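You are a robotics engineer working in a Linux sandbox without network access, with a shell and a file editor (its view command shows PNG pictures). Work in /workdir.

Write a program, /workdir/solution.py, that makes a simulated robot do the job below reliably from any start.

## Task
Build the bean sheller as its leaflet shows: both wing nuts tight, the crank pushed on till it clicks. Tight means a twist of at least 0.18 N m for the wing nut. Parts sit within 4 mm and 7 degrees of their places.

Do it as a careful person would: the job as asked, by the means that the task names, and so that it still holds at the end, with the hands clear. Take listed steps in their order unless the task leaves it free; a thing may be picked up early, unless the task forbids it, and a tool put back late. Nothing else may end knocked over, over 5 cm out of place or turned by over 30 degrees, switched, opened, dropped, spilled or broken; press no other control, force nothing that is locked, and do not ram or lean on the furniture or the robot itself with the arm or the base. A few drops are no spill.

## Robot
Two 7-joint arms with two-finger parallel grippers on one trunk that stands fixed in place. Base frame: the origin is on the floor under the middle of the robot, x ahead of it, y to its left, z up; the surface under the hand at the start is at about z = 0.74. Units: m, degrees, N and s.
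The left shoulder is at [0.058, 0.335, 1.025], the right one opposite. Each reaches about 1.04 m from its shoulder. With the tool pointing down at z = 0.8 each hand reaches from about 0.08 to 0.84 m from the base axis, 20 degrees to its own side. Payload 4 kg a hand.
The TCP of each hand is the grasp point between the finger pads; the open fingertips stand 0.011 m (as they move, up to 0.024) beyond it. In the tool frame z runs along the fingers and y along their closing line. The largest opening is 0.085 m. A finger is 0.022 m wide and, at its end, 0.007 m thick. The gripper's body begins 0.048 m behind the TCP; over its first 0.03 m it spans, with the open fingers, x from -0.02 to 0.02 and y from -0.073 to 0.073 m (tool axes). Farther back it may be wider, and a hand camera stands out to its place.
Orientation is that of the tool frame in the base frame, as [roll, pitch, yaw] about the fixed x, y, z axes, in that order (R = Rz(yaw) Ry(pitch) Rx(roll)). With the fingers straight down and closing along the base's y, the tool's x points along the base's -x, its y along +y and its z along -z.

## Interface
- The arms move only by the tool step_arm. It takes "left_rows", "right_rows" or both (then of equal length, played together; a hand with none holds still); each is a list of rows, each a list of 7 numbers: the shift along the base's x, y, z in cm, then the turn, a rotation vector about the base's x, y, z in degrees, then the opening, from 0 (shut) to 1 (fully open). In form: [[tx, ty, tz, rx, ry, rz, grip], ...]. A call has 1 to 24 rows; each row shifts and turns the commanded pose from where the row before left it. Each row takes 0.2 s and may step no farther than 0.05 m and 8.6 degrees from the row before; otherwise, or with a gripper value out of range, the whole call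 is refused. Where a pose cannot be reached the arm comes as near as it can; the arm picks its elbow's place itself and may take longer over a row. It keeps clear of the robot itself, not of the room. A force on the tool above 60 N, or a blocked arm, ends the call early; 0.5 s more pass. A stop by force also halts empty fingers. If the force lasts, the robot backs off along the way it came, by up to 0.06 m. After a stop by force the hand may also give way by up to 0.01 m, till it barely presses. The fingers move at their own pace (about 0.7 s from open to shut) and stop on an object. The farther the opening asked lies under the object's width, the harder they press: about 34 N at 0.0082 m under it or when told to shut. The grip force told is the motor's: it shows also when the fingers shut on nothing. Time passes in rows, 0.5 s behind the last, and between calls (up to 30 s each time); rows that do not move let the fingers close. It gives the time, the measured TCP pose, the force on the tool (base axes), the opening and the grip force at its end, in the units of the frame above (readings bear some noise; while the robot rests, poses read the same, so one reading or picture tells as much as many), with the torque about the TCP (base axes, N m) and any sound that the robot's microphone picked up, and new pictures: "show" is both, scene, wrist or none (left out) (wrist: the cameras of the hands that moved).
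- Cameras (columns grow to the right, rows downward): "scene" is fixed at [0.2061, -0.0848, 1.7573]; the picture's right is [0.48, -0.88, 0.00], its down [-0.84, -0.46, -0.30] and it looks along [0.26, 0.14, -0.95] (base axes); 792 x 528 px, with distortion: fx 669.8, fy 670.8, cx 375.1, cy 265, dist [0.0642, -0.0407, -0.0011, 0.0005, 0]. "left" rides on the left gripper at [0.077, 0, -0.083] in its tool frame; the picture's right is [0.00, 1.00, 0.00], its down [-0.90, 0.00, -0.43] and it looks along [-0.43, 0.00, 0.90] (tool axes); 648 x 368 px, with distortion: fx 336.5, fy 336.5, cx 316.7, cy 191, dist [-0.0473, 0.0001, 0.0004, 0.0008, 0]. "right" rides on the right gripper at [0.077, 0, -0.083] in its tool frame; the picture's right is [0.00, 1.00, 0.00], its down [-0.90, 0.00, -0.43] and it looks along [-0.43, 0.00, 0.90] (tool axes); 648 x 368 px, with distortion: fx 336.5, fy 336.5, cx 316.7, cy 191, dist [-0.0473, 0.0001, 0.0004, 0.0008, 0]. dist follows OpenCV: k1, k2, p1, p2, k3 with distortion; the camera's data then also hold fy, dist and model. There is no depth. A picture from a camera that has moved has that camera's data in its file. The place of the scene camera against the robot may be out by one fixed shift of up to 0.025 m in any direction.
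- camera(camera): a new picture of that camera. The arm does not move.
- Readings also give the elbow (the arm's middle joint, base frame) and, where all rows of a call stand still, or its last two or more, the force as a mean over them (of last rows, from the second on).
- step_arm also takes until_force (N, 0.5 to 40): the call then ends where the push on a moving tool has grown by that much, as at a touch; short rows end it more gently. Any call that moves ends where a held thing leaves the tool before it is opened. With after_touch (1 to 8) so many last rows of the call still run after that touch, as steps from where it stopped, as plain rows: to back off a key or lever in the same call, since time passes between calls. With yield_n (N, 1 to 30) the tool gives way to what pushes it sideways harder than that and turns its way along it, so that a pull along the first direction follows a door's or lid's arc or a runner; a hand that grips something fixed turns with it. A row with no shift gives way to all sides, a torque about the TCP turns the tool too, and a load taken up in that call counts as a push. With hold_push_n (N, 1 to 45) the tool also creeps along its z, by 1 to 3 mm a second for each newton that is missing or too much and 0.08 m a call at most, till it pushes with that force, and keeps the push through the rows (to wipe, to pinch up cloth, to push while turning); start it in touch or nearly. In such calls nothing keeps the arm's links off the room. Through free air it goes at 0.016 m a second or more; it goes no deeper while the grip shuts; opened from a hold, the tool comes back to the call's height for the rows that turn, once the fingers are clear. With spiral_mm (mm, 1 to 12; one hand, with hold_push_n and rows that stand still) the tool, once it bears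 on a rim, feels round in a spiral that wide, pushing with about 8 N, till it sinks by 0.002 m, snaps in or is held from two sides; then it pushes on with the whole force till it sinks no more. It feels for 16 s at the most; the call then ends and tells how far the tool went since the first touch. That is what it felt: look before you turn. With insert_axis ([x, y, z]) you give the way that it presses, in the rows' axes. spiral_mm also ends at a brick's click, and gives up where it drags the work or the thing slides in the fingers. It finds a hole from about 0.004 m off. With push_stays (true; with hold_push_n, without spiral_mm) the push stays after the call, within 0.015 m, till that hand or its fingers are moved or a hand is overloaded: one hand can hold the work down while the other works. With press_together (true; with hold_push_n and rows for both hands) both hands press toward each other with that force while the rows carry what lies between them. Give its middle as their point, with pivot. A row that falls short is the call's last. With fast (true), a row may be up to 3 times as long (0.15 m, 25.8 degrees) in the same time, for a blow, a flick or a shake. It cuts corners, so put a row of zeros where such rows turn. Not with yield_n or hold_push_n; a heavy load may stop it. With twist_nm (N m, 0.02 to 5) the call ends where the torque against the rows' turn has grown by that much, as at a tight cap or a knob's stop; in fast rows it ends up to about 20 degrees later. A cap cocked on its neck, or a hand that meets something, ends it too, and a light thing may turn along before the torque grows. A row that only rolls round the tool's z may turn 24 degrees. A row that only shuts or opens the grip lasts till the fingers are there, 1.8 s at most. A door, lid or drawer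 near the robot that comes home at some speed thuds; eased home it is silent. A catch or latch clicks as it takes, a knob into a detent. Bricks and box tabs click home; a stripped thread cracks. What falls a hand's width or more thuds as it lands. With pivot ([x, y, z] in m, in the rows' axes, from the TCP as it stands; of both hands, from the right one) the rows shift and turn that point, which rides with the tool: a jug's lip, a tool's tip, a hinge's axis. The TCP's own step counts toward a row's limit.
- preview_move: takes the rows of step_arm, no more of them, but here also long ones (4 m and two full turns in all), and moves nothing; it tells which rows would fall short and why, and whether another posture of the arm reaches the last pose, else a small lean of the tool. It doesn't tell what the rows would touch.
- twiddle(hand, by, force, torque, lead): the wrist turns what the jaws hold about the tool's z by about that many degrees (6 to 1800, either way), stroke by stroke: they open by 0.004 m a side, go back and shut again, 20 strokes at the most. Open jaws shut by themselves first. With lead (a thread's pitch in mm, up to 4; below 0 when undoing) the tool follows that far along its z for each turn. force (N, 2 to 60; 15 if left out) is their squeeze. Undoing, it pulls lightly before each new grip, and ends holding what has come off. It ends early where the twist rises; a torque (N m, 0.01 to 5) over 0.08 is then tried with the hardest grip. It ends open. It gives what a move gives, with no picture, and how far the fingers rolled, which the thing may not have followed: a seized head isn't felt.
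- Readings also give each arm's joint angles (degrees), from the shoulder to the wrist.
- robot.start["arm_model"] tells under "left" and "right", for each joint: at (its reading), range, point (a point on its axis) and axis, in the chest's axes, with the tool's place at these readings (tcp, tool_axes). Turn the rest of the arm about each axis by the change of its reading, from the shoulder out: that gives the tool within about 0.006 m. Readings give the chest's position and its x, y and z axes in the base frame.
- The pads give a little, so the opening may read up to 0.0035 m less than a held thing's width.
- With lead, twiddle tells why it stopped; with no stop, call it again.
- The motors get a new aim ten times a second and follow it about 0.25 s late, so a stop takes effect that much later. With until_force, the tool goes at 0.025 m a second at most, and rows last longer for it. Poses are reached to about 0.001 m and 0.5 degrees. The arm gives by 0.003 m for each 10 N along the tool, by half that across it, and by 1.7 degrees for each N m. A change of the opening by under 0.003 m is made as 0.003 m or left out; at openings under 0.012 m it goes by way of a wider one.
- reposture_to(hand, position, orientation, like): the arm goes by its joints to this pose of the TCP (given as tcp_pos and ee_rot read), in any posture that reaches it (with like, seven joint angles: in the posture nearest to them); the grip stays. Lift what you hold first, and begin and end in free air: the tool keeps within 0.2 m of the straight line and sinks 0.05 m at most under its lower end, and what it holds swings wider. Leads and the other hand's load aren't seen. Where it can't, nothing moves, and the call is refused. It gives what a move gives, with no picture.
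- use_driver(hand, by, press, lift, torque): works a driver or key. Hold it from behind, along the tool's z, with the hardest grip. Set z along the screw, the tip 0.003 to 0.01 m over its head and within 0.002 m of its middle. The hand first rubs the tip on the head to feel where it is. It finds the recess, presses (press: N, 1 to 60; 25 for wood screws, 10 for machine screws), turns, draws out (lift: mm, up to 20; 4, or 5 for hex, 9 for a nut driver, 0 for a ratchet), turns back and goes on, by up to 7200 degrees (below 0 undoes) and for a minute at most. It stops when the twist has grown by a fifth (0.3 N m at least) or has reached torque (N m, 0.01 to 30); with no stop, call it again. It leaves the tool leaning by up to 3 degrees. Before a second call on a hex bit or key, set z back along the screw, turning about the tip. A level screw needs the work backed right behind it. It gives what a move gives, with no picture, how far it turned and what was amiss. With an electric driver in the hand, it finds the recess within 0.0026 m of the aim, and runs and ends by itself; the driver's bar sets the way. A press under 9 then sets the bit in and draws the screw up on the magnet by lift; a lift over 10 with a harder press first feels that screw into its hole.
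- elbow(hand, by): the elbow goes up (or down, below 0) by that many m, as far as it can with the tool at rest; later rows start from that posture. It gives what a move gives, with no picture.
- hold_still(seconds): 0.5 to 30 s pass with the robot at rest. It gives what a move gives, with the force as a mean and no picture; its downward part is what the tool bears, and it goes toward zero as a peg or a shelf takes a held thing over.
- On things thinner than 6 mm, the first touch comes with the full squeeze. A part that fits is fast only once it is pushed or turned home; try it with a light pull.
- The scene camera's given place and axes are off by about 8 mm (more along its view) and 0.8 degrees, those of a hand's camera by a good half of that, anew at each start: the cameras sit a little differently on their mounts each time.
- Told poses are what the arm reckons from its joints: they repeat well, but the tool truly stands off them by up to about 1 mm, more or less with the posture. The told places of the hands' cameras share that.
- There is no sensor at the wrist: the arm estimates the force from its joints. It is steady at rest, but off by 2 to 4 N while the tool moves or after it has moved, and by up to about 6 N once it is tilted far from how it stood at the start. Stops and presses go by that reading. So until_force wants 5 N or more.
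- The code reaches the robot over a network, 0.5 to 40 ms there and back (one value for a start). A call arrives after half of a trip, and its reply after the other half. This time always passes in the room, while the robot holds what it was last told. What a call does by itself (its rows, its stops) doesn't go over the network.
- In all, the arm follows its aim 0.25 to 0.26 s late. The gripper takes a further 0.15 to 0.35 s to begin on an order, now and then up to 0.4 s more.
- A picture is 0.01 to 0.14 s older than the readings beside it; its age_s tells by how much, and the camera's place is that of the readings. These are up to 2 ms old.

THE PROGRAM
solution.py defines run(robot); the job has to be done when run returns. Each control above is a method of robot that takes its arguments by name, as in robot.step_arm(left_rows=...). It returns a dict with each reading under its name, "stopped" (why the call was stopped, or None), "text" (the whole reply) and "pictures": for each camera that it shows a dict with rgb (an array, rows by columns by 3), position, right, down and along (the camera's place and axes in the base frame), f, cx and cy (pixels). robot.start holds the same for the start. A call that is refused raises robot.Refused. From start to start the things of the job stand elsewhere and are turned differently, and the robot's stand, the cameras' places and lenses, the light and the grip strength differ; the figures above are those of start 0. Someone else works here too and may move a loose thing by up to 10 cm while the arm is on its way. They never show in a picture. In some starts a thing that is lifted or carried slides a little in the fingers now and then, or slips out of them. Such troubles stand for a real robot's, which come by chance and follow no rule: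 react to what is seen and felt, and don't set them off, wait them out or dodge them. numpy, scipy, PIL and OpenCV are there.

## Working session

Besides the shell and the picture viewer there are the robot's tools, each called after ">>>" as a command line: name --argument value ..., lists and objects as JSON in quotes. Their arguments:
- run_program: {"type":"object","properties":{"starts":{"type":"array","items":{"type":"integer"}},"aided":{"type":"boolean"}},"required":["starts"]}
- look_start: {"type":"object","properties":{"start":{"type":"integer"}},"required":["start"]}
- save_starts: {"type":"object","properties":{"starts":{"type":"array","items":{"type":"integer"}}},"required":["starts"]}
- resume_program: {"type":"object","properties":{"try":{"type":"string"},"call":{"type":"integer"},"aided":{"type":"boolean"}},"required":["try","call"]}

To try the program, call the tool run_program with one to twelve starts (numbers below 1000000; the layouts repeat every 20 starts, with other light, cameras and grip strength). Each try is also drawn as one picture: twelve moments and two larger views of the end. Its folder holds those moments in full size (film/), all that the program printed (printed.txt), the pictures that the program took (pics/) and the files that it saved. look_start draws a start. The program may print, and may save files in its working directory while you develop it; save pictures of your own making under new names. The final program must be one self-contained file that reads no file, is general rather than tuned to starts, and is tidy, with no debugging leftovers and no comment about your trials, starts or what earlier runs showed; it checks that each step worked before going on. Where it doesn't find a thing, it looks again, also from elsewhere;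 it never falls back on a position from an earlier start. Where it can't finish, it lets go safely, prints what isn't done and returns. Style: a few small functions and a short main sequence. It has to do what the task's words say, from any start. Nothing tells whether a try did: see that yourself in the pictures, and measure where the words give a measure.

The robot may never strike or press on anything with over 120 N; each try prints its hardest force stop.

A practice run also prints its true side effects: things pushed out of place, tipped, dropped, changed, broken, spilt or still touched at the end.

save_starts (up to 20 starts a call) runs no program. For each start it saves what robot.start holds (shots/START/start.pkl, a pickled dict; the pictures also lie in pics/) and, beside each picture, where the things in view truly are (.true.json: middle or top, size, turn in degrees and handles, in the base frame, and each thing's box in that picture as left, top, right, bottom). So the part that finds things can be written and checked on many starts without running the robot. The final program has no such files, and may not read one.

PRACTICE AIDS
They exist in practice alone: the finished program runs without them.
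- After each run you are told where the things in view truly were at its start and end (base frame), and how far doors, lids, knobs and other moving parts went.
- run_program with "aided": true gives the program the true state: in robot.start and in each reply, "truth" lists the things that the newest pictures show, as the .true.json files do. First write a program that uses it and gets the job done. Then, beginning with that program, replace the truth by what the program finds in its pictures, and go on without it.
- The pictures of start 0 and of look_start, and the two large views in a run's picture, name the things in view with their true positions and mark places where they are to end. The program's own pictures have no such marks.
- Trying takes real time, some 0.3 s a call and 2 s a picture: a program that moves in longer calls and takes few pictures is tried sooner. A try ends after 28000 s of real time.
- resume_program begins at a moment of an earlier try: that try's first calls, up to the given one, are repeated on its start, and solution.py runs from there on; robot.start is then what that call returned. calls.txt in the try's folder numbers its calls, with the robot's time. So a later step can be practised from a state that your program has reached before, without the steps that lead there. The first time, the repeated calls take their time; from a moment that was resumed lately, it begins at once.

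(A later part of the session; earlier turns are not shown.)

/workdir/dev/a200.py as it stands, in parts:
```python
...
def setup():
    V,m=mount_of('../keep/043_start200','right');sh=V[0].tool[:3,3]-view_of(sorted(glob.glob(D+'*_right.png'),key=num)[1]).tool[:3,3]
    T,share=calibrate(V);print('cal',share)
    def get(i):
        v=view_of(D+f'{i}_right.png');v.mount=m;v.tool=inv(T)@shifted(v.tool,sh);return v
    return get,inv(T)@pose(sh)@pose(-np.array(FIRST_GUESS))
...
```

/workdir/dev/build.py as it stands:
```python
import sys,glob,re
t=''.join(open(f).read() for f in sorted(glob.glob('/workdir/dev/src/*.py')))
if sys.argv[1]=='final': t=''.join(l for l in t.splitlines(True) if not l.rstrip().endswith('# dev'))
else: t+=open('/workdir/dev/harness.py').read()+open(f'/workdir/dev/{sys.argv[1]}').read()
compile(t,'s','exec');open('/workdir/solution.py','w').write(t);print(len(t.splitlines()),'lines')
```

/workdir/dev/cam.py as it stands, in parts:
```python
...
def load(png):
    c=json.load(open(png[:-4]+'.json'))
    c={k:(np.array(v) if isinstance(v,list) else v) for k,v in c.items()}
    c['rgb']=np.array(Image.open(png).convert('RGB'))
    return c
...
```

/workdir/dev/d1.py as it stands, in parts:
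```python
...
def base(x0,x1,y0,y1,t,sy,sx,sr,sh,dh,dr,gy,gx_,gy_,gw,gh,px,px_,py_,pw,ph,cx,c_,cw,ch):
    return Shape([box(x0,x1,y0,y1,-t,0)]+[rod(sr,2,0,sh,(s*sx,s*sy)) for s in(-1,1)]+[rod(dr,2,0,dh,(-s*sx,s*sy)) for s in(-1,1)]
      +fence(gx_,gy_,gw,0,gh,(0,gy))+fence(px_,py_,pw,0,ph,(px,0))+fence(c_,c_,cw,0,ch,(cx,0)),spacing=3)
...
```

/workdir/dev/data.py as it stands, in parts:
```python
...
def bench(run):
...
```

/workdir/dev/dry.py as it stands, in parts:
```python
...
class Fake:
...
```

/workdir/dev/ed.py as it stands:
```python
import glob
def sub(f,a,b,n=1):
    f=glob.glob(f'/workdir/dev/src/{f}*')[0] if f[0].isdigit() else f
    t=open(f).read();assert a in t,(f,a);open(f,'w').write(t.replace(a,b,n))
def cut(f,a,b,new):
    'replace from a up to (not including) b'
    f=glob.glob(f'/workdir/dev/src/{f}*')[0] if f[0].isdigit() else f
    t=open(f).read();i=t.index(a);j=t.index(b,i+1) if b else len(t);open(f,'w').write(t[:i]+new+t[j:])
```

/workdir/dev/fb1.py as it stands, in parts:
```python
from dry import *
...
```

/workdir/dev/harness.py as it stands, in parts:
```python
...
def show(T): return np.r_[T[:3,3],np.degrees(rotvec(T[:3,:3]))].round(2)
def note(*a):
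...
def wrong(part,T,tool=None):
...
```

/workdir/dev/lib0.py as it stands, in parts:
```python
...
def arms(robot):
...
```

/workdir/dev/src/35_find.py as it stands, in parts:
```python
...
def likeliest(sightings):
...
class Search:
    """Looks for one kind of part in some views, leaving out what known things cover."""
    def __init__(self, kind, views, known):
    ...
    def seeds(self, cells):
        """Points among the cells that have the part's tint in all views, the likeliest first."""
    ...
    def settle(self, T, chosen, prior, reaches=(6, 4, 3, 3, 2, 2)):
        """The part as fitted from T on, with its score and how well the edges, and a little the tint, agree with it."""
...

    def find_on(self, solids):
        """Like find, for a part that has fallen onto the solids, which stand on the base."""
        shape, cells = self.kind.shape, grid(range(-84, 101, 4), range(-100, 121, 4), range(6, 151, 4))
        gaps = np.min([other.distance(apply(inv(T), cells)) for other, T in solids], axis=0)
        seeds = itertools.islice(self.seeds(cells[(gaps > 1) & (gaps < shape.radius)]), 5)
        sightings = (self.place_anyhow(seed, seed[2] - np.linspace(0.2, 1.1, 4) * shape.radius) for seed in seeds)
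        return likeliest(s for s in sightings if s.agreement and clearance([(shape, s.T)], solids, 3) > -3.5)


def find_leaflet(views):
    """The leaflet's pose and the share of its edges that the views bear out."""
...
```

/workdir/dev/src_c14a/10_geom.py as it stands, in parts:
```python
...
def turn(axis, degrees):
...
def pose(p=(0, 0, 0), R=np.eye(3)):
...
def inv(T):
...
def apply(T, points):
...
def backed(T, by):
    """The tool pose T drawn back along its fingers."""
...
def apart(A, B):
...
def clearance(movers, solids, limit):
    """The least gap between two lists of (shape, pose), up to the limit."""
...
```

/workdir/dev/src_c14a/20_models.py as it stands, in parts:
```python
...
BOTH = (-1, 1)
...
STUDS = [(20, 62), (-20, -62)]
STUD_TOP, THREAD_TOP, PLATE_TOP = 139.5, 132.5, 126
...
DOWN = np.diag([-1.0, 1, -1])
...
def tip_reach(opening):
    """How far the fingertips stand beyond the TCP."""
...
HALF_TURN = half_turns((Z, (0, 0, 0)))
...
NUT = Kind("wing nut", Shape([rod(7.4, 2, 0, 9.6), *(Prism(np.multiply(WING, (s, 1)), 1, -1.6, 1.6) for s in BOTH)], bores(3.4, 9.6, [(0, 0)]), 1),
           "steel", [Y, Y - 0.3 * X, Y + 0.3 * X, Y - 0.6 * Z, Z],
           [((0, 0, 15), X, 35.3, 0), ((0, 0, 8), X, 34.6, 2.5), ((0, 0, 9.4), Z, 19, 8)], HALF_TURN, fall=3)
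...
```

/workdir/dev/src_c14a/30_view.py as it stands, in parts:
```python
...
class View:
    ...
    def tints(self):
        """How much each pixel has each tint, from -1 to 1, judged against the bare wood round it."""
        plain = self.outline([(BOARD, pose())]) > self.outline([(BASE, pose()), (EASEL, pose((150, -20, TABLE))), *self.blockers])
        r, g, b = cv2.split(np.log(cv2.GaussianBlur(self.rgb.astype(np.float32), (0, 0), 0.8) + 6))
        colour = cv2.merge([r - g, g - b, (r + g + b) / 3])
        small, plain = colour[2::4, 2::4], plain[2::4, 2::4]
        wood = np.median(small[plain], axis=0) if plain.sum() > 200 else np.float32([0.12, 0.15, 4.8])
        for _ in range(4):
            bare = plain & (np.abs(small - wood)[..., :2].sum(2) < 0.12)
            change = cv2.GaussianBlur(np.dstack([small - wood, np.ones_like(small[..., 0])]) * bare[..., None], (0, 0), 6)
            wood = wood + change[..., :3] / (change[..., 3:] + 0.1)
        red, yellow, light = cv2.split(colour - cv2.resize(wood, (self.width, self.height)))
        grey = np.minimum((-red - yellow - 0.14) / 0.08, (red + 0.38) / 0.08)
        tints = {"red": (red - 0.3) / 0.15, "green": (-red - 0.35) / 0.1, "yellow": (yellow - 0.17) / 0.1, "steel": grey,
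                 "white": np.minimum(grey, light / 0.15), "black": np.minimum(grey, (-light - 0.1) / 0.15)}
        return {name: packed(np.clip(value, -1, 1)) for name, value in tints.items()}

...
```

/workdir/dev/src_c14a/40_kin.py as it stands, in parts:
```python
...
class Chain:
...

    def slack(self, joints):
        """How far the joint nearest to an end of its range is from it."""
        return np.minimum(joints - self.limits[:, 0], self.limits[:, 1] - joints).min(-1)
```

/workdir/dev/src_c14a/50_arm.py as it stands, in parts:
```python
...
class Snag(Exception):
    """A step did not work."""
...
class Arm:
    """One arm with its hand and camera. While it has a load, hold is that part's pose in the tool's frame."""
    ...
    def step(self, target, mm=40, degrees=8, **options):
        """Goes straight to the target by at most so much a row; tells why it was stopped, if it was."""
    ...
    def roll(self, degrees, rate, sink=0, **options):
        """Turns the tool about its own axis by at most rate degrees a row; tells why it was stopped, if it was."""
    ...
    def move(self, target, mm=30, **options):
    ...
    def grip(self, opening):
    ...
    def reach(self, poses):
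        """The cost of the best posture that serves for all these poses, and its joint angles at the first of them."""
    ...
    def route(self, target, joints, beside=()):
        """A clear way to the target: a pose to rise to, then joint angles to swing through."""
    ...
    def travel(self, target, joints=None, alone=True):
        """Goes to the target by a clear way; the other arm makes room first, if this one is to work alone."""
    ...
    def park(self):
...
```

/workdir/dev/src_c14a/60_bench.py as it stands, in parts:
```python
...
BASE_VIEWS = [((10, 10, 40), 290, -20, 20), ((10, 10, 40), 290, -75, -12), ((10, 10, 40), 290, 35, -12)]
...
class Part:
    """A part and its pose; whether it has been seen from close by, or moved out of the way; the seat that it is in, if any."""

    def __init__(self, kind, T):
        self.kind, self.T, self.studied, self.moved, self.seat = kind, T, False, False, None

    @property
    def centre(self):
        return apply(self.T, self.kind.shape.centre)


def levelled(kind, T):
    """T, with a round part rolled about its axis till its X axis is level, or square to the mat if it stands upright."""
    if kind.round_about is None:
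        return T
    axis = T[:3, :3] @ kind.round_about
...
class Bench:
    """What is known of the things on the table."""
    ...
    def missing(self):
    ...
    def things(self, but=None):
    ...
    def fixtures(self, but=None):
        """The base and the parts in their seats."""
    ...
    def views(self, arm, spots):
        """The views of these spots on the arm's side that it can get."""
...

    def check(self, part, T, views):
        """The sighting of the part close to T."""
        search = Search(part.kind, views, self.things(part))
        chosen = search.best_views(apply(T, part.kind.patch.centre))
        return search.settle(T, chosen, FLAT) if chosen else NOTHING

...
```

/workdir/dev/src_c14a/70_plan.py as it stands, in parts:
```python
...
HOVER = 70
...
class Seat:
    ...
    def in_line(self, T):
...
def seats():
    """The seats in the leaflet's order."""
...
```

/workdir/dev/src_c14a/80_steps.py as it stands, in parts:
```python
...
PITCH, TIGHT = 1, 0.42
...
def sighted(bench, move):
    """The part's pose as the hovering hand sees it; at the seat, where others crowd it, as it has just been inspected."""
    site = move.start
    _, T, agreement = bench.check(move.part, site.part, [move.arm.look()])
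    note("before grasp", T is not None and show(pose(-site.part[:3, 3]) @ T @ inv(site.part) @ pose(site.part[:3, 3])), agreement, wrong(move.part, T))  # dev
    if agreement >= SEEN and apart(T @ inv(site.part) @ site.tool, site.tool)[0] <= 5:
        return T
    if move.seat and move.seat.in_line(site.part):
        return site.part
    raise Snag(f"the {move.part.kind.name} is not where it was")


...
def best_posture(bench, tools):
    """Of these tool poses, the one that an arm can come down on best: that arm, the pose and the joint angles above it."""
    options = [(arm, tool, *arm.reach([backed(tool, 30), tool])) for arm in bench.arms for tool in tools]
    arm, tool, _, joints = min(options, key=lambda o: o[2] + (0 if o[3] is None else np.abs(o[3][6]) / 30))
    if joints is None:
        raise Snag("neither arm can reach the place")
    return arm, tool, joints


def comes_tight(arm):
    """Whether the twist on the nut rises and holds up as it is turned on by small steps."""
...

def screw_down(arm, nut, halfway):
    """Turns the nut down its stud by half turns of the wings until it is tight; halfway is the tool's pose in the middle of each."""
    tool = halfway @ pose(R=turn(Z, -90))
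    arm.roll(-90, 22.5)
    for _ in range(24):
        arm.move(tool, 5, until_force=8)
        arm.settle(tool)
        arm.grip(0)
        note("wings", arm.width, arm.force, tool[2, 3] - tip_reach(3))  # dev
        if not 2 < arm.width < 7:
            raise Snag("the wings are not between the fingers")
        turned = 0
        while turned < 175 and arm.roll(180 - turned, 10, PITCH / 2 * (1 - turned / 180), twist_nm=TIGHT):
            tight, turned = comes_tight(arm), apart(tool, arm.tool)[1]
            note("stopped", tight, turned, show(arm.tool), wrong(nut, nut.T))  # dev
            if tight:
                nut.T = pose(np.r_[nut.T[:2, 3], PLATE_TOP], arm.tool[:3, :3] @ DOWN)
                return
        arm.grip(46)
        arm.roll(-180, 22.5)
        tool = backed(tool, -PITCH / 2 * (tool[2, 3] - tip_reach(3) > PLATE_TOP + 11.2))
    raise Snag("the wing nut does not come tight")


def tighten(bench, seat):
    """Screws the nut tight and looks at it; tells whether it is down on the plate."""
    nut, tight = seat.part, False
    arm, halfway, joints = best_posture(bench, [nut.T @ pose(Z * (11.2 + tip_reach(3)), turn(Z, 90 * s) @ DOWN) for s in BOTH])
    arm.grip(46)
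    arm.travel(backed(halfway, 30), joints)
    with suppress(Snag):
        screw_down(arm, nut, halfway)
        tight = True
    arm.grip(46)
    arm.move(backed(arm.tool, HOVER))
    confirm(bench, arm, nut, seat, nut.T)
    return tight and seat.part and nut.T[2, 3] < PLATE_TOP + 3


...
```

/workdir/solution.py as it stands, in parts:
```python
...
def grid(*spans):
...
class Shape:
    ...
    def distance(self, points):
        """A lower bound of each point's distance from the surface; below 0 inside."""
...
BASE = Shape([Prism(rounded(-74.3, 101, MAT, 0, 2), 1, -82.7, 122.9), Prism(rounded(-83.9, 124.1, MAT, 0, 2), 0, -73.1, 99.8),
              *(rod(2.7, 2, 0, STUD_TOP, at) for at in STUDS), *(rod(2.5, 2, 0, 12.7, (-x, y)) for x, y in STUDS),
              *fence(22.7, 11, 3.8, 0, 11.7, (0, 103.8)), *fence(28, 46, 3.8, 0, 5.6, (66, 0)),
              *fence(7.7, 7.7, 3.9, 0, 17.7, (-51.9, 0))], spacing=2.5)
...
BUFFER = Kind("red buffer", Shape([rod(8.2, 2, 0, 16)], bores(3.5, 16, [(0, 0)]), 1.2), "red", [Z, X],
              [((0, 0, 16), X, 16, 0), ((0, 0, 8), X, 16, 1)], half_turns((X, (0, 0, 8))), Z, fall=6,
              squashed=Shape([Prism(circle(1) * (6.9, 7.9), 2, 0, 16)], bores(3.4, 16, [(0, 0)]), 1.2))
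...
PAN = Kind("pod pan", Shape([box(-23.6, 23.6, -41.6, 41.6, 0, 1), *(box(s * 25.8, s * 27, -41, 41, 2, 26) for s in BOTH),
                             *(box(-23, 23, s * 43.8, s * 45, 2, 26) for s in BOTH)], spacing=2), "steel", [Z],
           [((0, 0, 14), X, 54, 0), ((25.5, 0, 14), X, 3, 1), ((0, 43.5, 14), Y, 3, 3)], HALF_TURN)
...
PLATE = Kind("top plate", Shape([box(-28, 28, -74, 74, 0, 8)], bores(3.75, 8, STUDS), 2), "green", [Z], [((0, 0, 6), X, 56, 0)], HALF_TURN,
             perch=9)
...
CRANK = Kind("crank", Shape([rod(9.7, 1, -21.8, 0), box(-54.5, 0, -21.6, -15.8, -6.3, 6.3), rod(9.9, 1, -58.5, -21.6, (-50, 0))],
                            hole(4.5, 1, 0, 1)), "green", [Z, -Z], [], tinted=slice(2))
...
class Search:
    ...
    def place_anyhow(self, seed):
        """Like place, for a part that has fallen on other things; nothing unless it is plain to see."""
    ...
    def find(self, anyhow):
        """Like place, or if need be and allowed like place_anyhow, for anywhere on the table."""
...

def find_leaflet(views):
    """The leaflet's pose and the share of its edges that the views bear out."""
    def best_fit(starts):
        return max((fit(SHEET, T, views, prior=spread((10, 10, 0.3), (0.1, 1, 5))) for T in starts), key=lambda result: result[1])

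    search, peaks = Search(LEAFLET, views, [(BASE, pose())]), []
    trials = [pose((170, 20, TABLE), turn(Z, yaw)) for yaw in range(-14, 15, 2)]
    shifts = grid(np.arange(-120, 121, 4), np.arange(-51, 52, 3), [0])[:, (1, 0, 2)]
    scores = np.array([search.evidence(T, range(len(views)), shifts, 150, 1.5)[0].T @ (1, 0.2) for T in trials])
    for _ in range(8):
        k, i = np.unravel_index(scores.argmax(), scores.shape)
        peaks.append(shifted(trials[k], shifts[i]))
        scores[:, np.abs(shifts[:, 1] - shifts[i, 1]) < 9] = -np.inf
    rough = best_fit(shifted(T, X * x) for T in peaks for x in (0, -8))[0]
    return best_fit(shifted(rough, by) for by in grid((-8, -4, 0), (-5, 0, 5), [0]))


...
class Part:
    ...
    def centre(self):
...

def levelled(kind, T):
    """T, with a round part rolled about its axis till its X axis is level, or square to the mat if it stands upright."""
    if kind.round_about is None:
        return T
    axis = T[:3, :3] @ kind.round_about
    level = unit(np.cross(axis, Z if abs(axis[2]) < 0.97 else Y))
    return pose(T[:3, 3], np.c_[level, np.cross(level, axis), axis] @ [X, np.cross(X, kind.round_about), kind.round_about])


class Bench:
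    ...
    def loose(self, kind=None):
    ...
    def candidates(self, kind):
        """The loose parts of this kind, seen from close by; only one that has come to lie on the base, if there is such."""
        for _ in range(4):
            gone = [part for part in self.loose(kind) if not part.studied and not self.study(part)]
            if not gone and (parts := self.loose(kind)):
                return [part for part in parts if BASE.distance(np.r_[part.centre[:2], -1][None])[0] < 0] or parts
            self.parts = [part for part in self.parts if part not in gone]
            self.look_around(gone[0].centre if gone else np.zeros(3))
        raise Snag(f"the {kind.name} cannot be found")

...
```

```bash
cd /workdir/dev; cat /tmp/o2.txt; python3 - <<'E'
from ed import *
sub('35','''        seeds = itertools.islice(self.seeds(cells[(gaps > 1) & (gaps < shape.radius)]), 5)
''','''        seeds = itertools.islice(self.seeds(cells[(gaps > 1) & (gaps < shape.radius)]), 4)
''')
sub('35','''        return likeliest(s for s in sightings if s.agreement and clearance([(shape, s.T)], solids, 3) > -3.5)''',
'''        return likeliest(sighting for sighting in sightings if sighting.agreement and clearance([(shape, sighting.T)], solids, 4) < 4)''')
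sub('60','''    def __init__(self, kind, T):
        self.kind, self.T, self.studied, self.moved, self.seat = kind, T, False, False, None
''','''    def __init__(self, kind, T, studied=False):
        self.kind, self.T, self.studied, self.moved, self.seat = kind, T, studied, False, None
''')
sub('60','''        return apply(self.T, self.kind.shape.centre)

''','''        return apply(self.T, self.kind.shape.centre)

    @property
    def aloft(self):
        return apply(self.T, self.kind.shape.corners)[:, 2].min() > 15

''')
sub('60','''    def check(self, part, T, views):''','''    def search_sheller(self, kind):
        """Looks for a part of this kind on top of those that are fitted."""
        if views := [view for arm in self.arms for view in self.views(arm, BASE_VIEWS)]:
            twins = [(shape, T) for shape, T in self.things() if shape is kind.shape]
            if (best := Search(kind, views, twins).find_on(self.fixtures())).agreement:
                self.parts.append(Part(kind, levelled(kind, best.T), studied=True))
                note("aloft", kind.name, show(best.T), best.agreement)  # dev

    def check(self, part, T, views):''')
sub('60','''        for _ in range(4):
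            gone =''','''        for _ in range(4):
            if kind in self.missing():
                self.search_sheller(kind)
            gone =''')
sub('80','''at the seat, where others crowd it, as it has just been inspected."""''','''on the sheller, where others crowd it, as it has just been inspected."""''')
sub('80','''    if move.seat and move.seat.in_line(site.part):
        return site.part''','''    if move.part.aloft or (move.seat and move.seat.in_line(site.part)):
        return site.part''')
sub('80','''    """Of these tool poses, the one that an arm can come down on best: that arm, the pose and the joint angles above it."""
    options = [(arm, tool, *arm.reach([backed(tool, 30), tool])) for arm in bench.arms for tool in tools]
    arm, tool, _, joints = min(options, key=lambda o: o[2] + (0 if o[3] is None else np.abs(o[3][6]) / 30))
    if joints is None:
        raise Snag("neither arm can reach the place")
    return arm, tool, joints
''','''    """Of these tool poses, the one at which an arm can best roll its hand both ways: that arm, the pose and the joint angles above it."""
    options = []
    for arm, tool in itertools.product(bench.arms, tools):
        cost, joints = arm.reach([backed(tool, 30), tool])
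        if joints is not None:
            options.append((cost + abs(joints[6]) / 30 + max(0, abs(joints[6] + 8) - 68) / 2, arm, tool, joints))
    if not options:
        raise Snag("neither arm can reach the place")
    return min(options, key=lambda option: option[0])[1:]
''')
sub('80','''    arm.grip(46)
    arm.move(backed(arm.tool, HOVER))
    confirm''','''    arm.grip(46)
    arm.step(backed(arm.tool, HOVER), 30)
    confirm''')
E
cat > c206.py <<'E'
from g189 import *
cal=pickle.load(open('cal.pkl','rb'))
for run in RUNS[:20:2]:
    n=int(run.split('start')[1])%20;R=Fake(n);b=Bench(R);b.reading=R.r
    for a in b.arms: a.chain.frame=inv(cal[run,a.name][0])
    b.leaflet=pickle.load(open('leaf.pkl','rb'))[run]
    S=seats()
    for s in S[:15]:
        p=Part(s.kind,s.T);p.seat=s;s.part=p;b.parts.append(p)
    for a in b.arms: a.park()
    for at in STUDS:
        out=[]
        for yaw in range(0,180,15):
            T=pose((*at,THREAD_TOP),turn(Z,yaw))
            arm,tool,j=best_posture(b,[T @ pose(Z * (11.2 + tip_reach(3)), turn(Z, 90 * s) @ DOWN) for s in BOTH])
            out.append(f'{arm.name[0]}{j[6]:.0f}/{arm.reach([backed(tool,30),tool])[0]:.1f}'+('' if arm.route(backed(tool,30),j) else 'NOWAY'))
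        print(n,inv(b.arms[0].chain.frame)[:2,3].round(),*out)
E
timeout 250 python3 c206.py
```

```text
cal 0.5393005678657616
wing nut [30. 82. 82.] 0 0 False 11.959451675415039
wing nut [-17. -53. 123.] 0 0 False 22.463654279708862
wing nut [ 13.  50. 121.] 0 0 False 33.53184151649475
black bearing [-17.  80.  54.] 0 0 False 12.879796743392944
black bearing [-21.  39. 109.] 0 0 False 25.96057152748108
6 [603.  40.] l68/0.6 l53/0.6 l38/0.6 l23/0.6 l8/0.5 l-7/0.5 l-22/0.5 l-37/0.5 l-52/0.5 l-67/0.4 l-82/0.4 l-97/0.4
6 [603.  40.] l56/0.7 l41/0.7 l26/0.6 l11/0.6 l-4/0.6 l-19/0.6 l-34/0.6 r-16/0.7 r-1/0.7 r14/0.8 r29/0.8 r44/0.8
1 [ 504. -110.] l51/0.6 l36/0.6 l21/0.6 l6/0.6 l-9/0.5 l-24/0.5 r-31/0.5 r-16/0.5 r-1/0.5 r14/0.5 r29/0.5 r44/0.6
1 [ 504. -110.] l40/3.3 l25/3.3 l10/3.2 r-65/0.4 r-50/0.4 r-35/0.4 r-20/0.4 r-5/0.4 r10/0.5 r25/0.5 r40/0.5 r55/0.5
3 [553. -60.] l58/0.6 l43/0.6 l28/0.6 l13/0.6 l-2/0.5 l-17/0.5 l-32/0.5 r-18/0.7 r-3/0.7 r12/0.8 r27/0.8 r42/0.8
3 [553. -60.] l46/1.3 l31/1.3 l16/1.3 l1/1.3 l-14/1.2 r-43/0.6 r-28/0.6 r-13/0.7 r2/0.7 r17/0.7 r32/0.7 r47/0.7
5 [503. -10.] r50/0.8 l44/0.6 l29/0.5 l14/0.5 l-1/0.5 l-16/0.5 l-31/0.5 r-25/0.7 r-10/0.7 r5/0.8 r20/0.8 r35/0.8
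5 [503. -10.] l46/0.6 l31/0.6 l16/0.6 l1/0.6 l-14/0.5 l-29/0.5 r-36/0.6 r-21/0.7 r-6/0.7 r9/0.7 r24/0.7 r39/0.7
8 [ 502. -110.] l50/0.6 l35/0.6 l20/0.6 l5/0.6 l-10/0.5 l-25/0.5 r-31/0.5 r-16/0.5 r-1/0.5 r14/0.5 r29/0.5 r44/0.6
8 [ 502. -110.] l40/3.2 l25/3.2 l10/3.2 r-65/0.4 r-50/0.4 r-35/0.4 r-20/0.4 r-5/0.4 r10/0.5 r25/0.5 r40/0.5 r55/0.5
10 [553.  40.] r50/2.0 l51/0.6 l36/0.5 l21/0.5 l6/0.5 l-9/0.5 l-24/0.5 l-39/0.4 l-54/0.4 r5/2.0 r20/2.0 r35/2.0
10 [553.  40.] l54/0.6 l39/0.6 l24/0.6 l9/0.6 l-6/0.5 l-21/0.5 l-36/0.5 r-18/0.7 r-3/0.7 r12/0.7 r27/0.8 r42/0.8
12 [503.  90.] r44/2.9 l54/0.5 l39/0.5 l24/0.5 l9/0.5 l-6/0.5 l-21/0.4 l-36/0.4 l-51/0.4 l-66/0.4 r14/2.9 r29/2.9
12 [503.  90.] r50/0.6 l40/0.6 l25/0.5 l10/0.5 l-5/0.5 l-20/0.5 l-35/0.5 r-25/0.5 r-10/0.5 r5/0.5 r20/0.6 r35/0.6
14 [454. -59.] l52/0.6 l37/0.6 l22/0.5 l7/0.5 l-8/0.5 l-23/0.5 l-38/0.5 r-28/0.7 r-13/0.7 r2/0.7 r17/0.7 r32/0.8
14 [454. -59.] l40/1.1 l25/1.1 l10/1.1 l-5/1.0 l-20/1.0 l-35/1.0 r-35/0.6 r-20/0.6 r-5/0.6 r10/0.6 r25/0.7 r40/0.7
16 [552.  90.] l71/0.8 l56/0.7 l41/0.7 l26/0.7 l11/0.7 l-4/0.7 l-19/0.6 l-34/0.6 l-49/0.6 l-64/0.6 l-79/0.6 l-94/0.6
16 [552.  90.] r53/0.6 l42/0.8 l27/0.7 l12/0.7 l-3/0.7 l-18/0.7 r-37/0.5 r-22/0.5 r-7/0.5 r8/0.6 r23/0.6 r38/0.6
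18 [453.  40.] r44/0.7 l46/0.5 l31/0.5 l16/0.5 l1/0.5 l-14/0.5 l-29/0.4 r-31/0.7 r-16/0.7 r-1/0.7 r14/0.7 r29/0.7
18 [453.  40.] l47/0.6 l32/0.6 l17/0.5 l2/0.5 l-13/0.5 l-28/0.5 r-40/0.5 r-25/0.5 r-10/0.5 r5/0.5 r20/0.5 r35/0.5
```

```bash
cd /workdir/dev; python3 - <<'E'
from ed import *
sub('80','''the one at which an arm can best roll its hand both ways: that''','''the one that an arm can best come down on and roll on from: that''')
sub('80','''cost + abs(joints[6]) / 30 + max(0, abs(joints[6] + 8) - 68) / 2''','''cost + abs(arm.chain.roll(joints) + 45) / 60''')
sub('40','''    def slack(self, joints):''','''    def roll(self, joints):
        """How far the hand is turned about the tool's axis from the middle of its range."""
        return joints[6] * self.signs[6]

    def slack(self, joints):''')
cut('80','def screw_down','def tighten','''def screw_down(arm, nut, tool):
    """Turns the nut down its stud until it is tight, by strokes of up to half a turn that keep the wrist off the ends of its range."""
    for _ in range(25):
        arm.move(tool, 5, until_force=8)
        arm.settle(tool)
        arm.grip(0)
        note("wings", arm.width, arm.force, tool[2, 3] - tip_reach(3))  # dev
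        if not 2 < arm.width < 7:
            raise Snag("the wings are not between the fingers")
        turned, stroke = 0, np.clip(90 - arm.chain.roll(arm.joints), 30, 180)
        while turned < stroke - 5 and arm.roll(stroke - turned, 10, PITCH * (stroke - turned) / 360, twist_nm=TIGHT):
            tight, turned = comes_tight(arm), apart(tool, arm.tool)[1]
            note("stopped", tight, turned, show(arm.tool), wrong(nut, nut.T))  # dev
            if tight:
                nut.T = pose(np.r_[nut.T[:2, 3], PLATE_TOP], arm.tool[:3, :3] @ DOWN)
                return
        arm.grip(46)
        arm.roll(-180, 22.5)
        sunk = PITCH * stroke / 360 * (tool[2, 3] - tip_reach(3) > PLATE_TOP + 11.2)
        tool = tool @ pose(Z * sunk, turn(Z, stroke - 180))
    raise Snag("the wing nut does not come tight")


''')
sub('80','''    arm, halfway, joints = best_posture(bench, [nut.T @ pose(Z * (11.2 + tip_reach(3)), turn(Z, 90 * s) @ DOWN) for s in BOTH])
    arm.grip(46)
    arm.travel(backed(halfway, 30), joints)
    with suppress(Snag):
        screw_down(arm, nut, halfway)''','''    arm, tool, joints = best_posture(bench, [nut.T @ A @ pose(Z * (11.2 + tip_reach(3)), DOWN) for A in HALF_TURN])
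    arm.grip(46)
    arm.travel(backed(tool, 30), joints)
    with suppress(Snag):
        screw_down(arm, nut, tool)''')
E
grep -n "def backed" -A3 src/10_geom.py; cat > c206.py <<'E'
from g189 import *
cal=pickle.load(open('cal.pkl','rb'))
for run in [RUNS[0],RUNS[2],RUNS[16],RUNS[14]]:
    n=int(run.split('start')[1])%20;R=Fake(n);b=Bench(R);b.reading=R.r
    for a in b.arms: a.chain.frame=inv(cal[run,a.name][0])
    b.leaflet=pickle.load(open('leaf.pkl','rb'))[run]
    S=seats()
    for s in S[:15]:
        p=Part(s.kind,s.T);p.seat=s;s.part=p;b.parts.append(p)
    for a in b.arms: a.park()
    for at in STUDS:
        out=[]
        for yaw in range(0,180,30):
            T=pose((*at,THREAD_TOP),turn(Z,yaw));nut=Part(NUT,T);nut.seat=S[15];b.parts.append(nut)
            arm,tool,j=best_posture(b,[T @ A @ pose(Z * (11.2 + tip_reach(3)), DOWN) for A in HALF_TURN])
            arm.grip(46);arm.travel(backed(tool,30),j);R.w=3.2;log=[];roll=Arm.roll
            def spy(deg,*a,**k):
                r=roll(arm,deg,*a,**k);log.append((round(deg),round(arm.chain.roll(arm.joints)),round(arm.tool[2,3],1),round(np.degrees(np.arctan2(arm.tool[1,0],arm.tool[0,0])))%180))
                if len(log)>7: raise Snag('x')
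                return r
            arm.roll=spy
            with suppress(Snag): screw_down(arm,nut,tool)
            del arm.roll;R.w=0;arm.grip(46);arm.step(backed(arm.tool,HOVER),30);b.parts.remove(nut)
            print(n,at,yaw,arm.name,round(arm.chain.roll(j)),' '.join(f'{a}/{c}/{d}/{e}' for a,c,d,e in log))
E
timeout 250 python3 c206.py
```

```text
51:def backed(T, by):
52-    """The tool pose T drawn back along its fingers."""
53-    return shifted(T, -by * T[:3, 2])
54-
6 (20, 62) 0 left -22 112/79/168.1/68 -180/-83/168.1/68 173/73/167.7/75 -180/-89/167.7/75 179/73/167.2/75 -180/-90/167.2/75 180/73/166.7/75 -180/-90/166.7/75
6 (20, 62) 30 left -46 135/77/168.1/75 -180/-86/168.1/75 176/73/167.6/79 -180/-90/167.6/79 180/73/167.1/79 -180/-90/167.1/79 180/73/166.6/79 -180/-90/166.6/79
6 (20, 62) 60 left -76 165/74/168.0/75 -180/-89/168.0/75 179/73/167.5/76 -180/-90/167.5/76 180/73/167.0/76 -180/-90/167.0/76 180/73/166.5/76 -180/-90/166.5/76
6 (20, 62) 90 left -106 180/57/167.9/90 -180/-105/167.9/90 180/57/167.4/90 -180/-105/167.4/90 180/57/166.9/90 -180/-105/166.9/90 180/57/166.4/90 -180/-105/166.4/90
6 (20, 62) 120 left -136 180/27/167.9/120 -180/-135/167.9/120 180/27/167.4/120 -180/-135/167.4/120 180/27/166.9/120 -180/-135/166.9/120 180/27/166.4/120 -180/-135/166.4/120
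6 (20, 62) 150 left 14 75/83/168.2/75 -180/-80/168.2/75 170/74/167.8/84 -180/-89/167.8/84 179/73/167.3/85 -180/-90/167.3/85 180/73/166.8/86 -180/-90/166.8/86
6 (-20, -62) 0 left -31 121/80/168.1/59 -180/-85/168.1/59 175/76/167.6/64 -180/-90/167.6/64 180/75/167.1/64 -180/-90/167.1/64 180/75/166.6/64 -180/-90/166.6/64
6 (-20, -62) 30 left -59 148/78/168.0/62 -180/-87/168.0/62 177/75/167.5/64 -180/-90/167.5/64 180/75/167.0/65 -180/-90/167.0/65 180/75/166.5/65 -180/-90/166.5/65
6 (-20, -62) 60 left -89 178/75/168.0/62 -180/-90/168.0/62 180/75/167.5/62 -180/-90/167.5/62 180/75/167.0/62 -180/-90/167.0/62 180/75/166.5/62 -180/-90/166.5/62
6 (-20, -62) 90 right -59 150/76/168.0/120 -180/-87/168.0/120 177/73/167.5/123 -180/-90/167.5/123 180/73/167.0/124 -180/-90/167.0/124 180/73/166.5/124 -180/-90/166.5/124
6 (-20, -62) 120 right -86 176/73/168.0/124 -180/-90/168.0/124 180/73/167.5/124 -180/-90/167.5/124 180/73/167.0/124 -180/-90/167.0/124 180/72/166.5/124 -180/-90/166.5/124
6 (-20, -62) 150 left -4 94/82/168.2/56 -180/-83/168.2/56 173/76/167.7/63 -180/-89/167.7/63 179/75/167.2/64 -180/-90/167.2/64 180/75/166.7/64 -180/-90/166.7/64
1 (20, 62) 0 left -39 129/77/168.1/51 -180/-85/168.1/51 175/72/167.6/56 -180/-90/167.6/56 180/72/167.1/57 -180/-90/167.1/57 180/72/166.6/57 -180/-90/166.6/57
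1 (20, 62) 30 left -66 156/74/168.0/54 -180/-88/168.0/54 178/72/167.5/57 -180/-90/167.5/57 180/72/167.0/57 -180/-90/167.0/57 180/72/166.5/57 -180/-90/166.5/57
1 (20, 62) 60 right -29 119/76/168.1/121 -180/-83/168.1/121 173/69/167.6/129 -180/-89/167.6/129 179/69/167.1/129 -180/-90/167.1/129 180/68/166.6/130 -180/-90/166.6/130
1 (20, 62) 90 right -54 144/73/168.0/126 -180/-86/168.0/126 176/69/167.6/130 -180/-89/167.6/130 179/68/167.1/131 -180/-90/167.1/131 180/68/166.6/131 -180/-90/166.6/131
1 (20, 62) 120 right -80 170/70/168.0/130 -180/-89/168.0/130 179/69/167.5/131 -180/-90/167.5/131 180/68/167.0/132 -180/-90/167.0/132 180/68/166.5/132 -180/-90/166.5/132
1 (20, 62) 150 left -9 99/80/168.2/51 -180/-82/168.2/51 172/73/167.7/59 -180/-89/167.7/59 179/72/167.2/60 -180/-90/167.2/60 180/72/166.7/60 -180/-90/166.7/60
1 (-20, -62) 0 right 20 70/82/168.3/110 -180/-77/168.3/110 167/71/167.8/123 -180/-88/167.8/123 178/69/167.3/125 -180/-90/167.3/125 180/69/166.8/125 -180/-90/166.8/125
1 (-20, -62) 30 right 1 88/80/168.2/122 -180/-77/168.2/122 167/68/167.7/135 -180/-88/167.7/135 178/66/167.2/137 -180/-90/167.2/137 180/66/166.7/137 -180/-91/166.7/137
1 (-20, -62) 60 right -24 112/76/168.1/128 -180/-80/168.1/128 170/67/167.7/138 -180/-89/167.7/138 179/65/167.2/139 -180/-90/167.2/139 180/65/166.7/139 -180/-91/166.7/139
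1 (-20, -62) 90 right -54 142/73/168.1/128 -180/-85/168.1/128 175/68/167.6/133 -180/-90/167.6/133 180/67/167.1/133 -180/-90/167.1/133 180/67/166.6/133 -180/-91/166.6/133
1 (-20, -62) 120 right -84 172/69/168.0/128 -180/-89/168.0/128 179/68/167.5/129 -180/-90/167.5/129 180/68/167.0/129 -180/-90/167.0/129 180/68/166.5/129 -180/-91/166.5/129
1 (-20, -62) 150 right -114 180/46/167.9/150 -180/-112/167.9/150 180/46/167.4/150 -180/-113/167.4/150 180/46/166.9/150 -180/-113/166.9/150 180/45/166.4/150 -180/-113/166.4/150
16 (20, 62) 0 left -19 109/77/168.1/71 -180/-82/168.1/71 172/69/167.7/80 -180/-89/167.7/80 179/68/167.2/81 -180/-90/167.2/81 180/68/166.7/81 -180/-90/166.7/81
16 (20, 62) 30 left -41 130/74/168.1/80 -180/-84/168.1/80 174/69/167.6/86 -180/-89/167.6/86 179/69/167.1/87 -180/-90/167.1/87 180/68/166.6/87 -180/-90/166.6/87
16 (20, 62) 60 left -71 160/71/168.0/80 -180/-88/168.0/80 178/69/167.5/82 -180/-90/167.5/82 180/68/167.0/83 -180/-90/167.0/83 180/68/166.5/83 -180/-90/166.5/83
16 (20, 62) 90 left -101 180/58/167.9/90 -180/-100/167.9/90 180/58/167.4/90 -180/-100/167.4/90 180/58/166.9/90 -180/-100/166.9/90 180/58/166.4/90 -180/-100/166.4/90
16 (20, 62) 120 left -131 180/28/167.9/120 -180/-130/167.9/120 180/28/167.4/120 -180/-130/167.4/120 180/28/166.9/120 -180/-130/166.9/120 180/28/166.4/120 -180/-130/166.4/120
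16 (20, 62) 150 left 19 70/82/168.3/80 -180/-77/168.3/80 167/70/167.8/93 -180/-88/167.8/93 178/69/167.3/95 -180/-90/167.3/95 180/68/166.8/95 -180/-90/166.8/95
16 (-20, -62) 0 left -25 114/77/168.1/66 -180/-82/168.1/66 172/70/167.7/73 -180/-89/167.7/73 179/69/167.2/74 -180/-90/167.2/74 180/69/166.7/75 -180/-90/166.7/75
16 (-20, -62) 30 left -55 144/73/168.0/66 -180/-86/168.0/66 176/70/167.6/70 -180/-89/167.6/70 179/69/167.1/71 -180/-90/167.1/71 180/69/166.6/71 -180/-90/166.6/71
16 (-20, -62) 60 left -85 174/70/168.0/66 -180/-89/168.0/66 179/69/167.5/67 -180/-90/167.5/67 180/69/167.0/67 -180/-90/167.0/67 180/69/166.5/67 -180/-90/166.5/67
16 (-20, -62) 90 right -53 143/75/168.1/127 -180/-86/168.1/127 176/72/167.6/131 -180/-90/167.6/131 180/72/167.1/131 -180/-90/167.1/131 180/71/166.6/131 -180/-90/166.6/131
16 (-20, -62) 120 right -80 170/73/168.0/130 -180/-89/168.0/130 179/72/167.5/132 -180/-90/167.5/132 180/71/167.0/132 -180/-90/167.0/132 180/71/166.5/132 -180/-90/166.5/132
16 (-20, -62) 150 right -110 180/52/167.9/150 -180/-110/167.9/150 180/52/167.4/150 -180/-110/167.4/150 180/52/166.9/150 -180/-110/166.9/150 180/52/166.4/150 -180/-110/166.4/150
14 (20, 62) 0 left -38 128/74/168.1/52 -180/-84/168.1/52 174/69/167.6/58 -180/-89/167.6/58 179/68/167.1/59 -180/-90/167.1/59 180/68/166.6/59 -180/-90/166.6/59
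14 (20, 62) 30 left -64 154/71/168.0/56 -180/-87/168.0/56 177/68/167.5/60 -180/-90/167.5/60 180/68/167.0/60 -180/-90/167.0/60 180/68/166.5/60 -180/-90/166.5/60
14 (20, 62) 60 left -94 180/64/167.9/60 -180/-94/167.9/60 180/64/167.4/60 -180/-93/167.4/60 180/64/166.9/60 -180/-93/166.9/60 180/64/166.4/60 -180/-93/166.4/60
14 (20, 62) 90 right -47 137/73/168.1/133 -180/-85/168.1/133 175/69/167.6/139 -180/-89/167.6/139 179/68/167.1/139 -180/-90/167.1/139 180/68/166.6/139 -180/-90/166.6/139
14 (20, 62) 120 right -72 162/70/168.0/138 -180/-88/168.0/138 178/68/167.5/140 -180/-90/167.5/140 180/68/167.0/141 -180/-90/167.0/141 180/68/166.5/141 -180/-90/166.5/141
14 (20, 62) 150 right -102 180/56/167.9/150 -180/-102/167.9/150 180/56/167.4/150 -180/-102/167.4/150 180/56/166.9/150 -180/-102/166.9/150 180/56/166.4/150 -180/-102/166.4/150
14 (-20, -62) 0 left -50 140/75/168.1/40 -180/-86/168.1/40 176/71/167.6/44 -180/-90/167.6/44 180/71/167.1/44 -180/-90/167.1/44 180/71/166.6/44 -180/-90/166.6/44
14 (-20, -62) 30 left -77 167/72/168.0/43 -180/-89/168.0/43 179/71/167.5/45 -180/-90/167.5/45 180/71/167.0/45 -180/-90/167.0/45 180/71/166.5/45 -180/-90/166.5/45
14 (-20, -62) 60 right -31 121/77/168.1/119 -180/-84/168.1/119 174/72/167.6/125 -180/-89/167.6/125 179/71/167.1/126 -180/-90/167.1/126 180/71/166.6/126 -180/-90/166.6/126
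14 (-20, -62) 90 right -55 145/75/168.0/125 -180/-86/168.0/125 176/71/167.6/129 -180/-90/167.6/129 180/71/167.1/130 -180/-90/167.1/130 180/71/166.6/130 -180/-90/166.6/130
14 (-20, -62) 120 right -85 175/72/168.0/125 -180/-89/168.0/125 179/71/167.5/126 -180/-90/167.5/126 180/71/167.0/126 -180/-90/167.0/126 180/71/166.5/126 -180/-90/166.5/126
14 (-20, -62) 150 right -115 180/47/167.9/150 -180/-115/167.9/150 180/47/167.4/150 -180/-114/167.4/150 180/47/166.9/150 -180/-114/166.9/150 180/47/166.4/150 -180/-114/166.4/150
```

```bash
cd /workdir/dev; cat > d200.py <<'E'
from a200 import *
import g189,dry
get,F=setup();views=[get(i) for i in (678,680,682)]
R=Fake(0);b=Bench(R);b.reading=R.r
for a in b.arms: a.chain.frame=F
b.leaflet=pickle.load(open('leaf.pkl','rb'))[[r for r in RUNS if r.endswith('start20')][0]]
S=seats()
for s in S[:11]:
    p=Part(s.kind,s.T);p.seat=s;s.part=p;b.parts.append(p)
b.views=lambda arm,spots: views if arm.name=='right' else []
t=time.time();c=b.candidates(BUFFER);print([(p.centre,p.aloft,p.studied) for p in c],time.time()-t)
side=[get(i) for i in (678,680,682,684,686,688,690,693)]
for kind in (CRANK,NUT,PAN):
    s=Search(kind,side,[(BASE,pose())]+b.things()).find(False);print(kind.name,s.agreement,show(s.T),time.time()-t)
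for kind in (PLATE,CRANK):
    b.search_sheller(kind);print(kind.name,[p.centre for p in b.loose(kind)],time.time()-t)
E
timeout 200 python3 d200.py; python3 build.py final; python3 lint.py; awk 'length>150' ../solution.py
```

```text
cal 0.5393005678657616
[(array([  1.56, -69.64, 112.57]), np.True_, True)] 12.075489282608032
crank 0.35226136391389756 [-119.9 -184.6   -4.3    0.6   -0.1   -0. ] 15.087266445159912
wing nut 0.31595017706384104 [-184.7 -161.    -6.7   -7.5 -115.8 -112.6] 31.080532550811768
pod pan 0.29201961555411093 [-185.1   -4.7  -14.     1.5   -0.2   68.1] 32.612586975097656
top plate [array([-45.99,  -8.56,  -3.19])] 67.34528732299805
crank [] 120.5252513885498
2071 lines
unused global run
```

```bash
cd /workdir/dev; python3 - <<'E'
from ed import *
cut('35','    def find_on','\n\ndef find_leaflet','''    def find_on(self, solids):
        """Like find, for a part that has fallen onto the solids, which stand on the base."""
        def gaps(points):
            return np.min([solid.distance(apply(inv(T), points)) for solid, T in solids], axis=0)

        shape, cells = self.kind.shape, grid(range(-84, 101, 4), range(-100, 121, 4), range(6, 151, 4))
        seeds = itertools.islice(self.seeds(cells[np.abs(gaps(cells) / shape.radius - 0.55) < 0.45]), 4)
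        sightings = (self.place_anyhow(seed, seed[2] - np.linspace(0.2, 1.1, 4) * shape.radius) for seed in seeds)
        return likeliest(sighting for sighting in sightings if sighting.agreement and abs(gaps(apply(sighting.T, shape.probes)).min()) < 3)
''')
cut('60','''    @property
    def aloft''','\n\ndef levelled','''    @property
    def over_base(self):
        return BASE.distance(np.r_[self.centre[:2], -1][None])[0] < 0
''')
sub('60','if BASE.distance(np.r_[part.centre[:2], -1][None])[0] < 0] or parts','if part.over_base] or parts')
sub('80','if move.part.aloft or (move.seat','if move.part.over_base or (move.seat')
sub('d200.py','p.aloft','p.over_base');sub('d200.py','(CRANK,NUT,PAN)','()');sub('d200.py','(PLATE,CRANK)','(PLATE,)')
E
timeout 200 python3 d200.py; python3 build.py final; python3 lint.py; awk 'length>150' ../solution.py; diff final_v4.py ../solution.py
```

```text
cal 0.5393005678657616
[(array([  1.56, -69.64, 112.57]), np.True_, True)] 8.636421918869019
top plate [] 32.91253995895386
2073 lines
unused global run
687,688c687,688
<     def seeds(self, middle, reach):
<         """Points within reach of the middle that have the part's tint in all views, the likeliest first."""
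---
>     def seeds(self, cells):
>         """Points among the cells that have the part's tint in all views, the likeliest first."""
690,692d689
<         heights = {round(apply(resting(kind, upright(up), X, level), kind.patch.centre)[2] / 10) * 10
<                    for up in kind.rests for level in (TABLE, MAT + kind.perch)}
<         cells = grid(*(np.arange(-r, r + 1, 5.0) + m for m, r in zip(middle, reach)), sorted(heights))
711c708,709
<             yield seed
---
>             if self.best_views(seed):
>                 yield seed
762c760
<     def place_anyhow(self, seed):
---
>     def place_anyhow(self, seed, levels=(TABLE, MAT, -2, 10)):
766c764
<         best = self.sift([resting(kind, R, seed, 0) for R in attitudes(kind)], grid(span, span, (TABLE, MAT, -2, 10)), chosen, span[-1] / 8)
---
>         best = self.sift([resting(kind, R, seed, 0) for R in attitudes(kind)], grid(span, span, levels), chosen, span[-1] / 8)
783c781,783
<         best, seeds = NOTHING, list(itertools.islice(filter(self.best_views, self.seeds((30, 0), (280, 540))), 14))
---
>         heights = {round(apply(resting(self.kind, upright(up), X, level), self.kind.patch.centre)[2] / 10) * 10
>                    for up in self.kind.rests for level in (TABLE, MAT + self.kind.perch)}
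>         best, seeds = NOTHING, list(itertools.islice(self.seeds(grid(range(-250, 311, 5), range(-540, 541, 5), sorted(heights))), 14))
789a790,799
>     def find_on(self, solids):
>         """Like find, for a part that has fallen onto the solids, which stand on the base."""
>         def gaps(points):
>             return np.min([solid.distance(apply(inv(T), points)) for solid, T in solids], axis=0)
> 
>         shape, cells = self.kind.shape, grid(range(-84, 101, 4), range(-100, 121, 4), range(6, 151, 4))
>         seeds = itertools.islice(self.seeds(cells[np.abs(gaps(cells) / shape.radius - 0.55) < 0.45]), 4)
>         sightings = (self.place_anyhow(seed, seed[2] - np.linspace(0.2, 1.1, 4) * shape.radius) for seed in seeds)
>         return likeliest(sighting for sighting in sightings if sighting.agreement and abs(gaps(apply(sighting.T, shape.probes)).min()) < 3)
> 
891a902,905
>     def roll(self, joints):
>         """How far the hand is turned about the tool's axis from the middle of its range."""
>         return joints[6] * self.signs[6]
> 
1184,1185c1198,1199
<     def __init__(self, kind, T):
<         self.kind, self.T, self.studied, self.moved, self.seat = kind, T, False, False, None
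---
>     def __init__(self, kind, T, studied=False):
>         self.kind, self.T, self.studied, self.moved, self.seat = kind, T, studied, False, None
1190a1205,1208
>     @property
>     def over_base(self):
>         return BASE.distance(np.r_[self.centre[:2], -1][None])[0] < 0
> 
1292a1311,1317
>     def search_sheller(self, kind):
>         """Looks for a part of this kind on top of those that are fitted."""
>         if views := [view for arm in self.arms for view in self.views(arm, BASE_VIEWS)]:
>             twins = [(shape, T) for shape, T in self.things() if shape is kind.shape]
>             if (best := Search(kind, views, twins).find_on(self.fixtures())).agreement:
>                 self.parts.append(Part(kind, levelled(kind, best.T), studied=True))
> 
1313a1339,1340
>             if kind in self.missing():
>                 self.search_sheller(kind)
1316c1343
<                 return [part for part in parts if BASE.distance(np.r_[part.centre[:2], -1][None])[0] < 0] or parts
---
>                 return [part for part in parts if part.over_base] or parts
1658c1685
<     """The part's pose as the hovering hand sees it; at the seat, where others crowd it, as it has just been inspected."""
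---
>     """The part's pose as the hovering hand sees it; on the sheller, where others crowd it, as it has just been inspected."""
1663c1690
<     if move.seat and move.seat.in_line(site.part):
---
>     if move.part.over_base or (move.seat and move.seat.in_line(site.part)):
1895,1898c1922,1928
<     """Of these tool poses, the one that an arm can come down on best: that arm, the pose and the joint angles above it."""
<     options = [(arm, tool, *arm.reach([backed(tool, 30), tool])) for arm in bench.arms for tool in tools]
<     arm, tool, _, joints = min(options, key=lambda o: o[2] + (0 if o[3] is None else np.abs(o[3][6]) / 30))
<     if joints is None:
---
>     """Of these tool poses, the one that an arm can best come down on and roll on from: that arm, the pose and the joint angles above it."""
>     options = []
>     for arm, tool in itertools.product(bench.arms, tools):
>         cost, joints = arm.reach([backed(tool, 30), tool])
>         if joints is not None:
>             options.append((cost + abs(arm.chain.roll(joints) + 45) / 60, arm, tool, joints))
>     if not options:
1900c1930
<     return arm, tool, joints
---
>     return min(options, key=lambda option: option[0])[1:]
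1914,1918c1944,1946
< def screw_down(arm, nut, halfway):
<     """Turns the nut down its stud by half turns of the wings until it is tight; halfway is the tool's pose in the middle of each."""
<     tool = halfway @ pose(R=turn(Z, -90))
<     arm.roll(-90, 22.5)
<     for _ in range(24):
---
> def screw_down(arm, nut, tool):
>     """Turns the nut down its stud until it is tight, by strokes of up to half a turn that keep the wrist off the ends of its range."""
>     for _ in range(25):
1924,1925c1952,1953
<         turned = 0
<         while turned < 175 and arm.roll(180 - turned, 10, PITCH / 2 * (1 - turned / 180), twist_nm=TIGHT):
---
>         turned, stroke = 0, np.clip(90 - arm.chain.roll(arm.joints), 30, 180)
>         while turned < stroke - 5 and arm.roll(stroke - turned, 10, PITCH * (stroke - turned) / 360, twist_nm=TIGHT):
1932c1960,1961
<         tool = backed(tool, -PITCH / 2 * (tool[2, 3] - tip_reach(3) > PLATE_TOP + 11.2))
---
>         sunk = PITCH * stroke / 360 * (tool[2, 3] - tip_reach(3) > PLATE_TOP + 11.2)
>         tool = tool @ pose(Z * sunk, turn(Z, stroke - 180))
1939c1968
<     arm, halfway, joints = best_posture(bench, [nut.T @ pose(Z * (11.2 + tip_reach(3)), turn(Z, 90 * s) @ DOWN) for s in BOTH])
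---
>     arm, tool, joints = best_posture(bench, [nut.T @ A @ pose(Z * (11.2 + tip_reach(3)), DOWN) for A in HALF_TURN])
1941c1970
<     arm.travel(backed(halfway, 30), joints)
---
>     arm.travel(backed(tool, 30), joints)
1943c1972
<         screw_down(arm, nut, halfway)
---
>         screw_down(arm, nut, tool)
1946c1975
<     arm.move(backed(arm.tool, HOVER))
---
>     arm.step(backed(arm.tool, HOVER), 30)
```

```bash
cd /workdir/dev; cp ../solution.py final_v5.py; cp -r src src_c14b; pgrep -fa python | head
```

```text
(no output)
```

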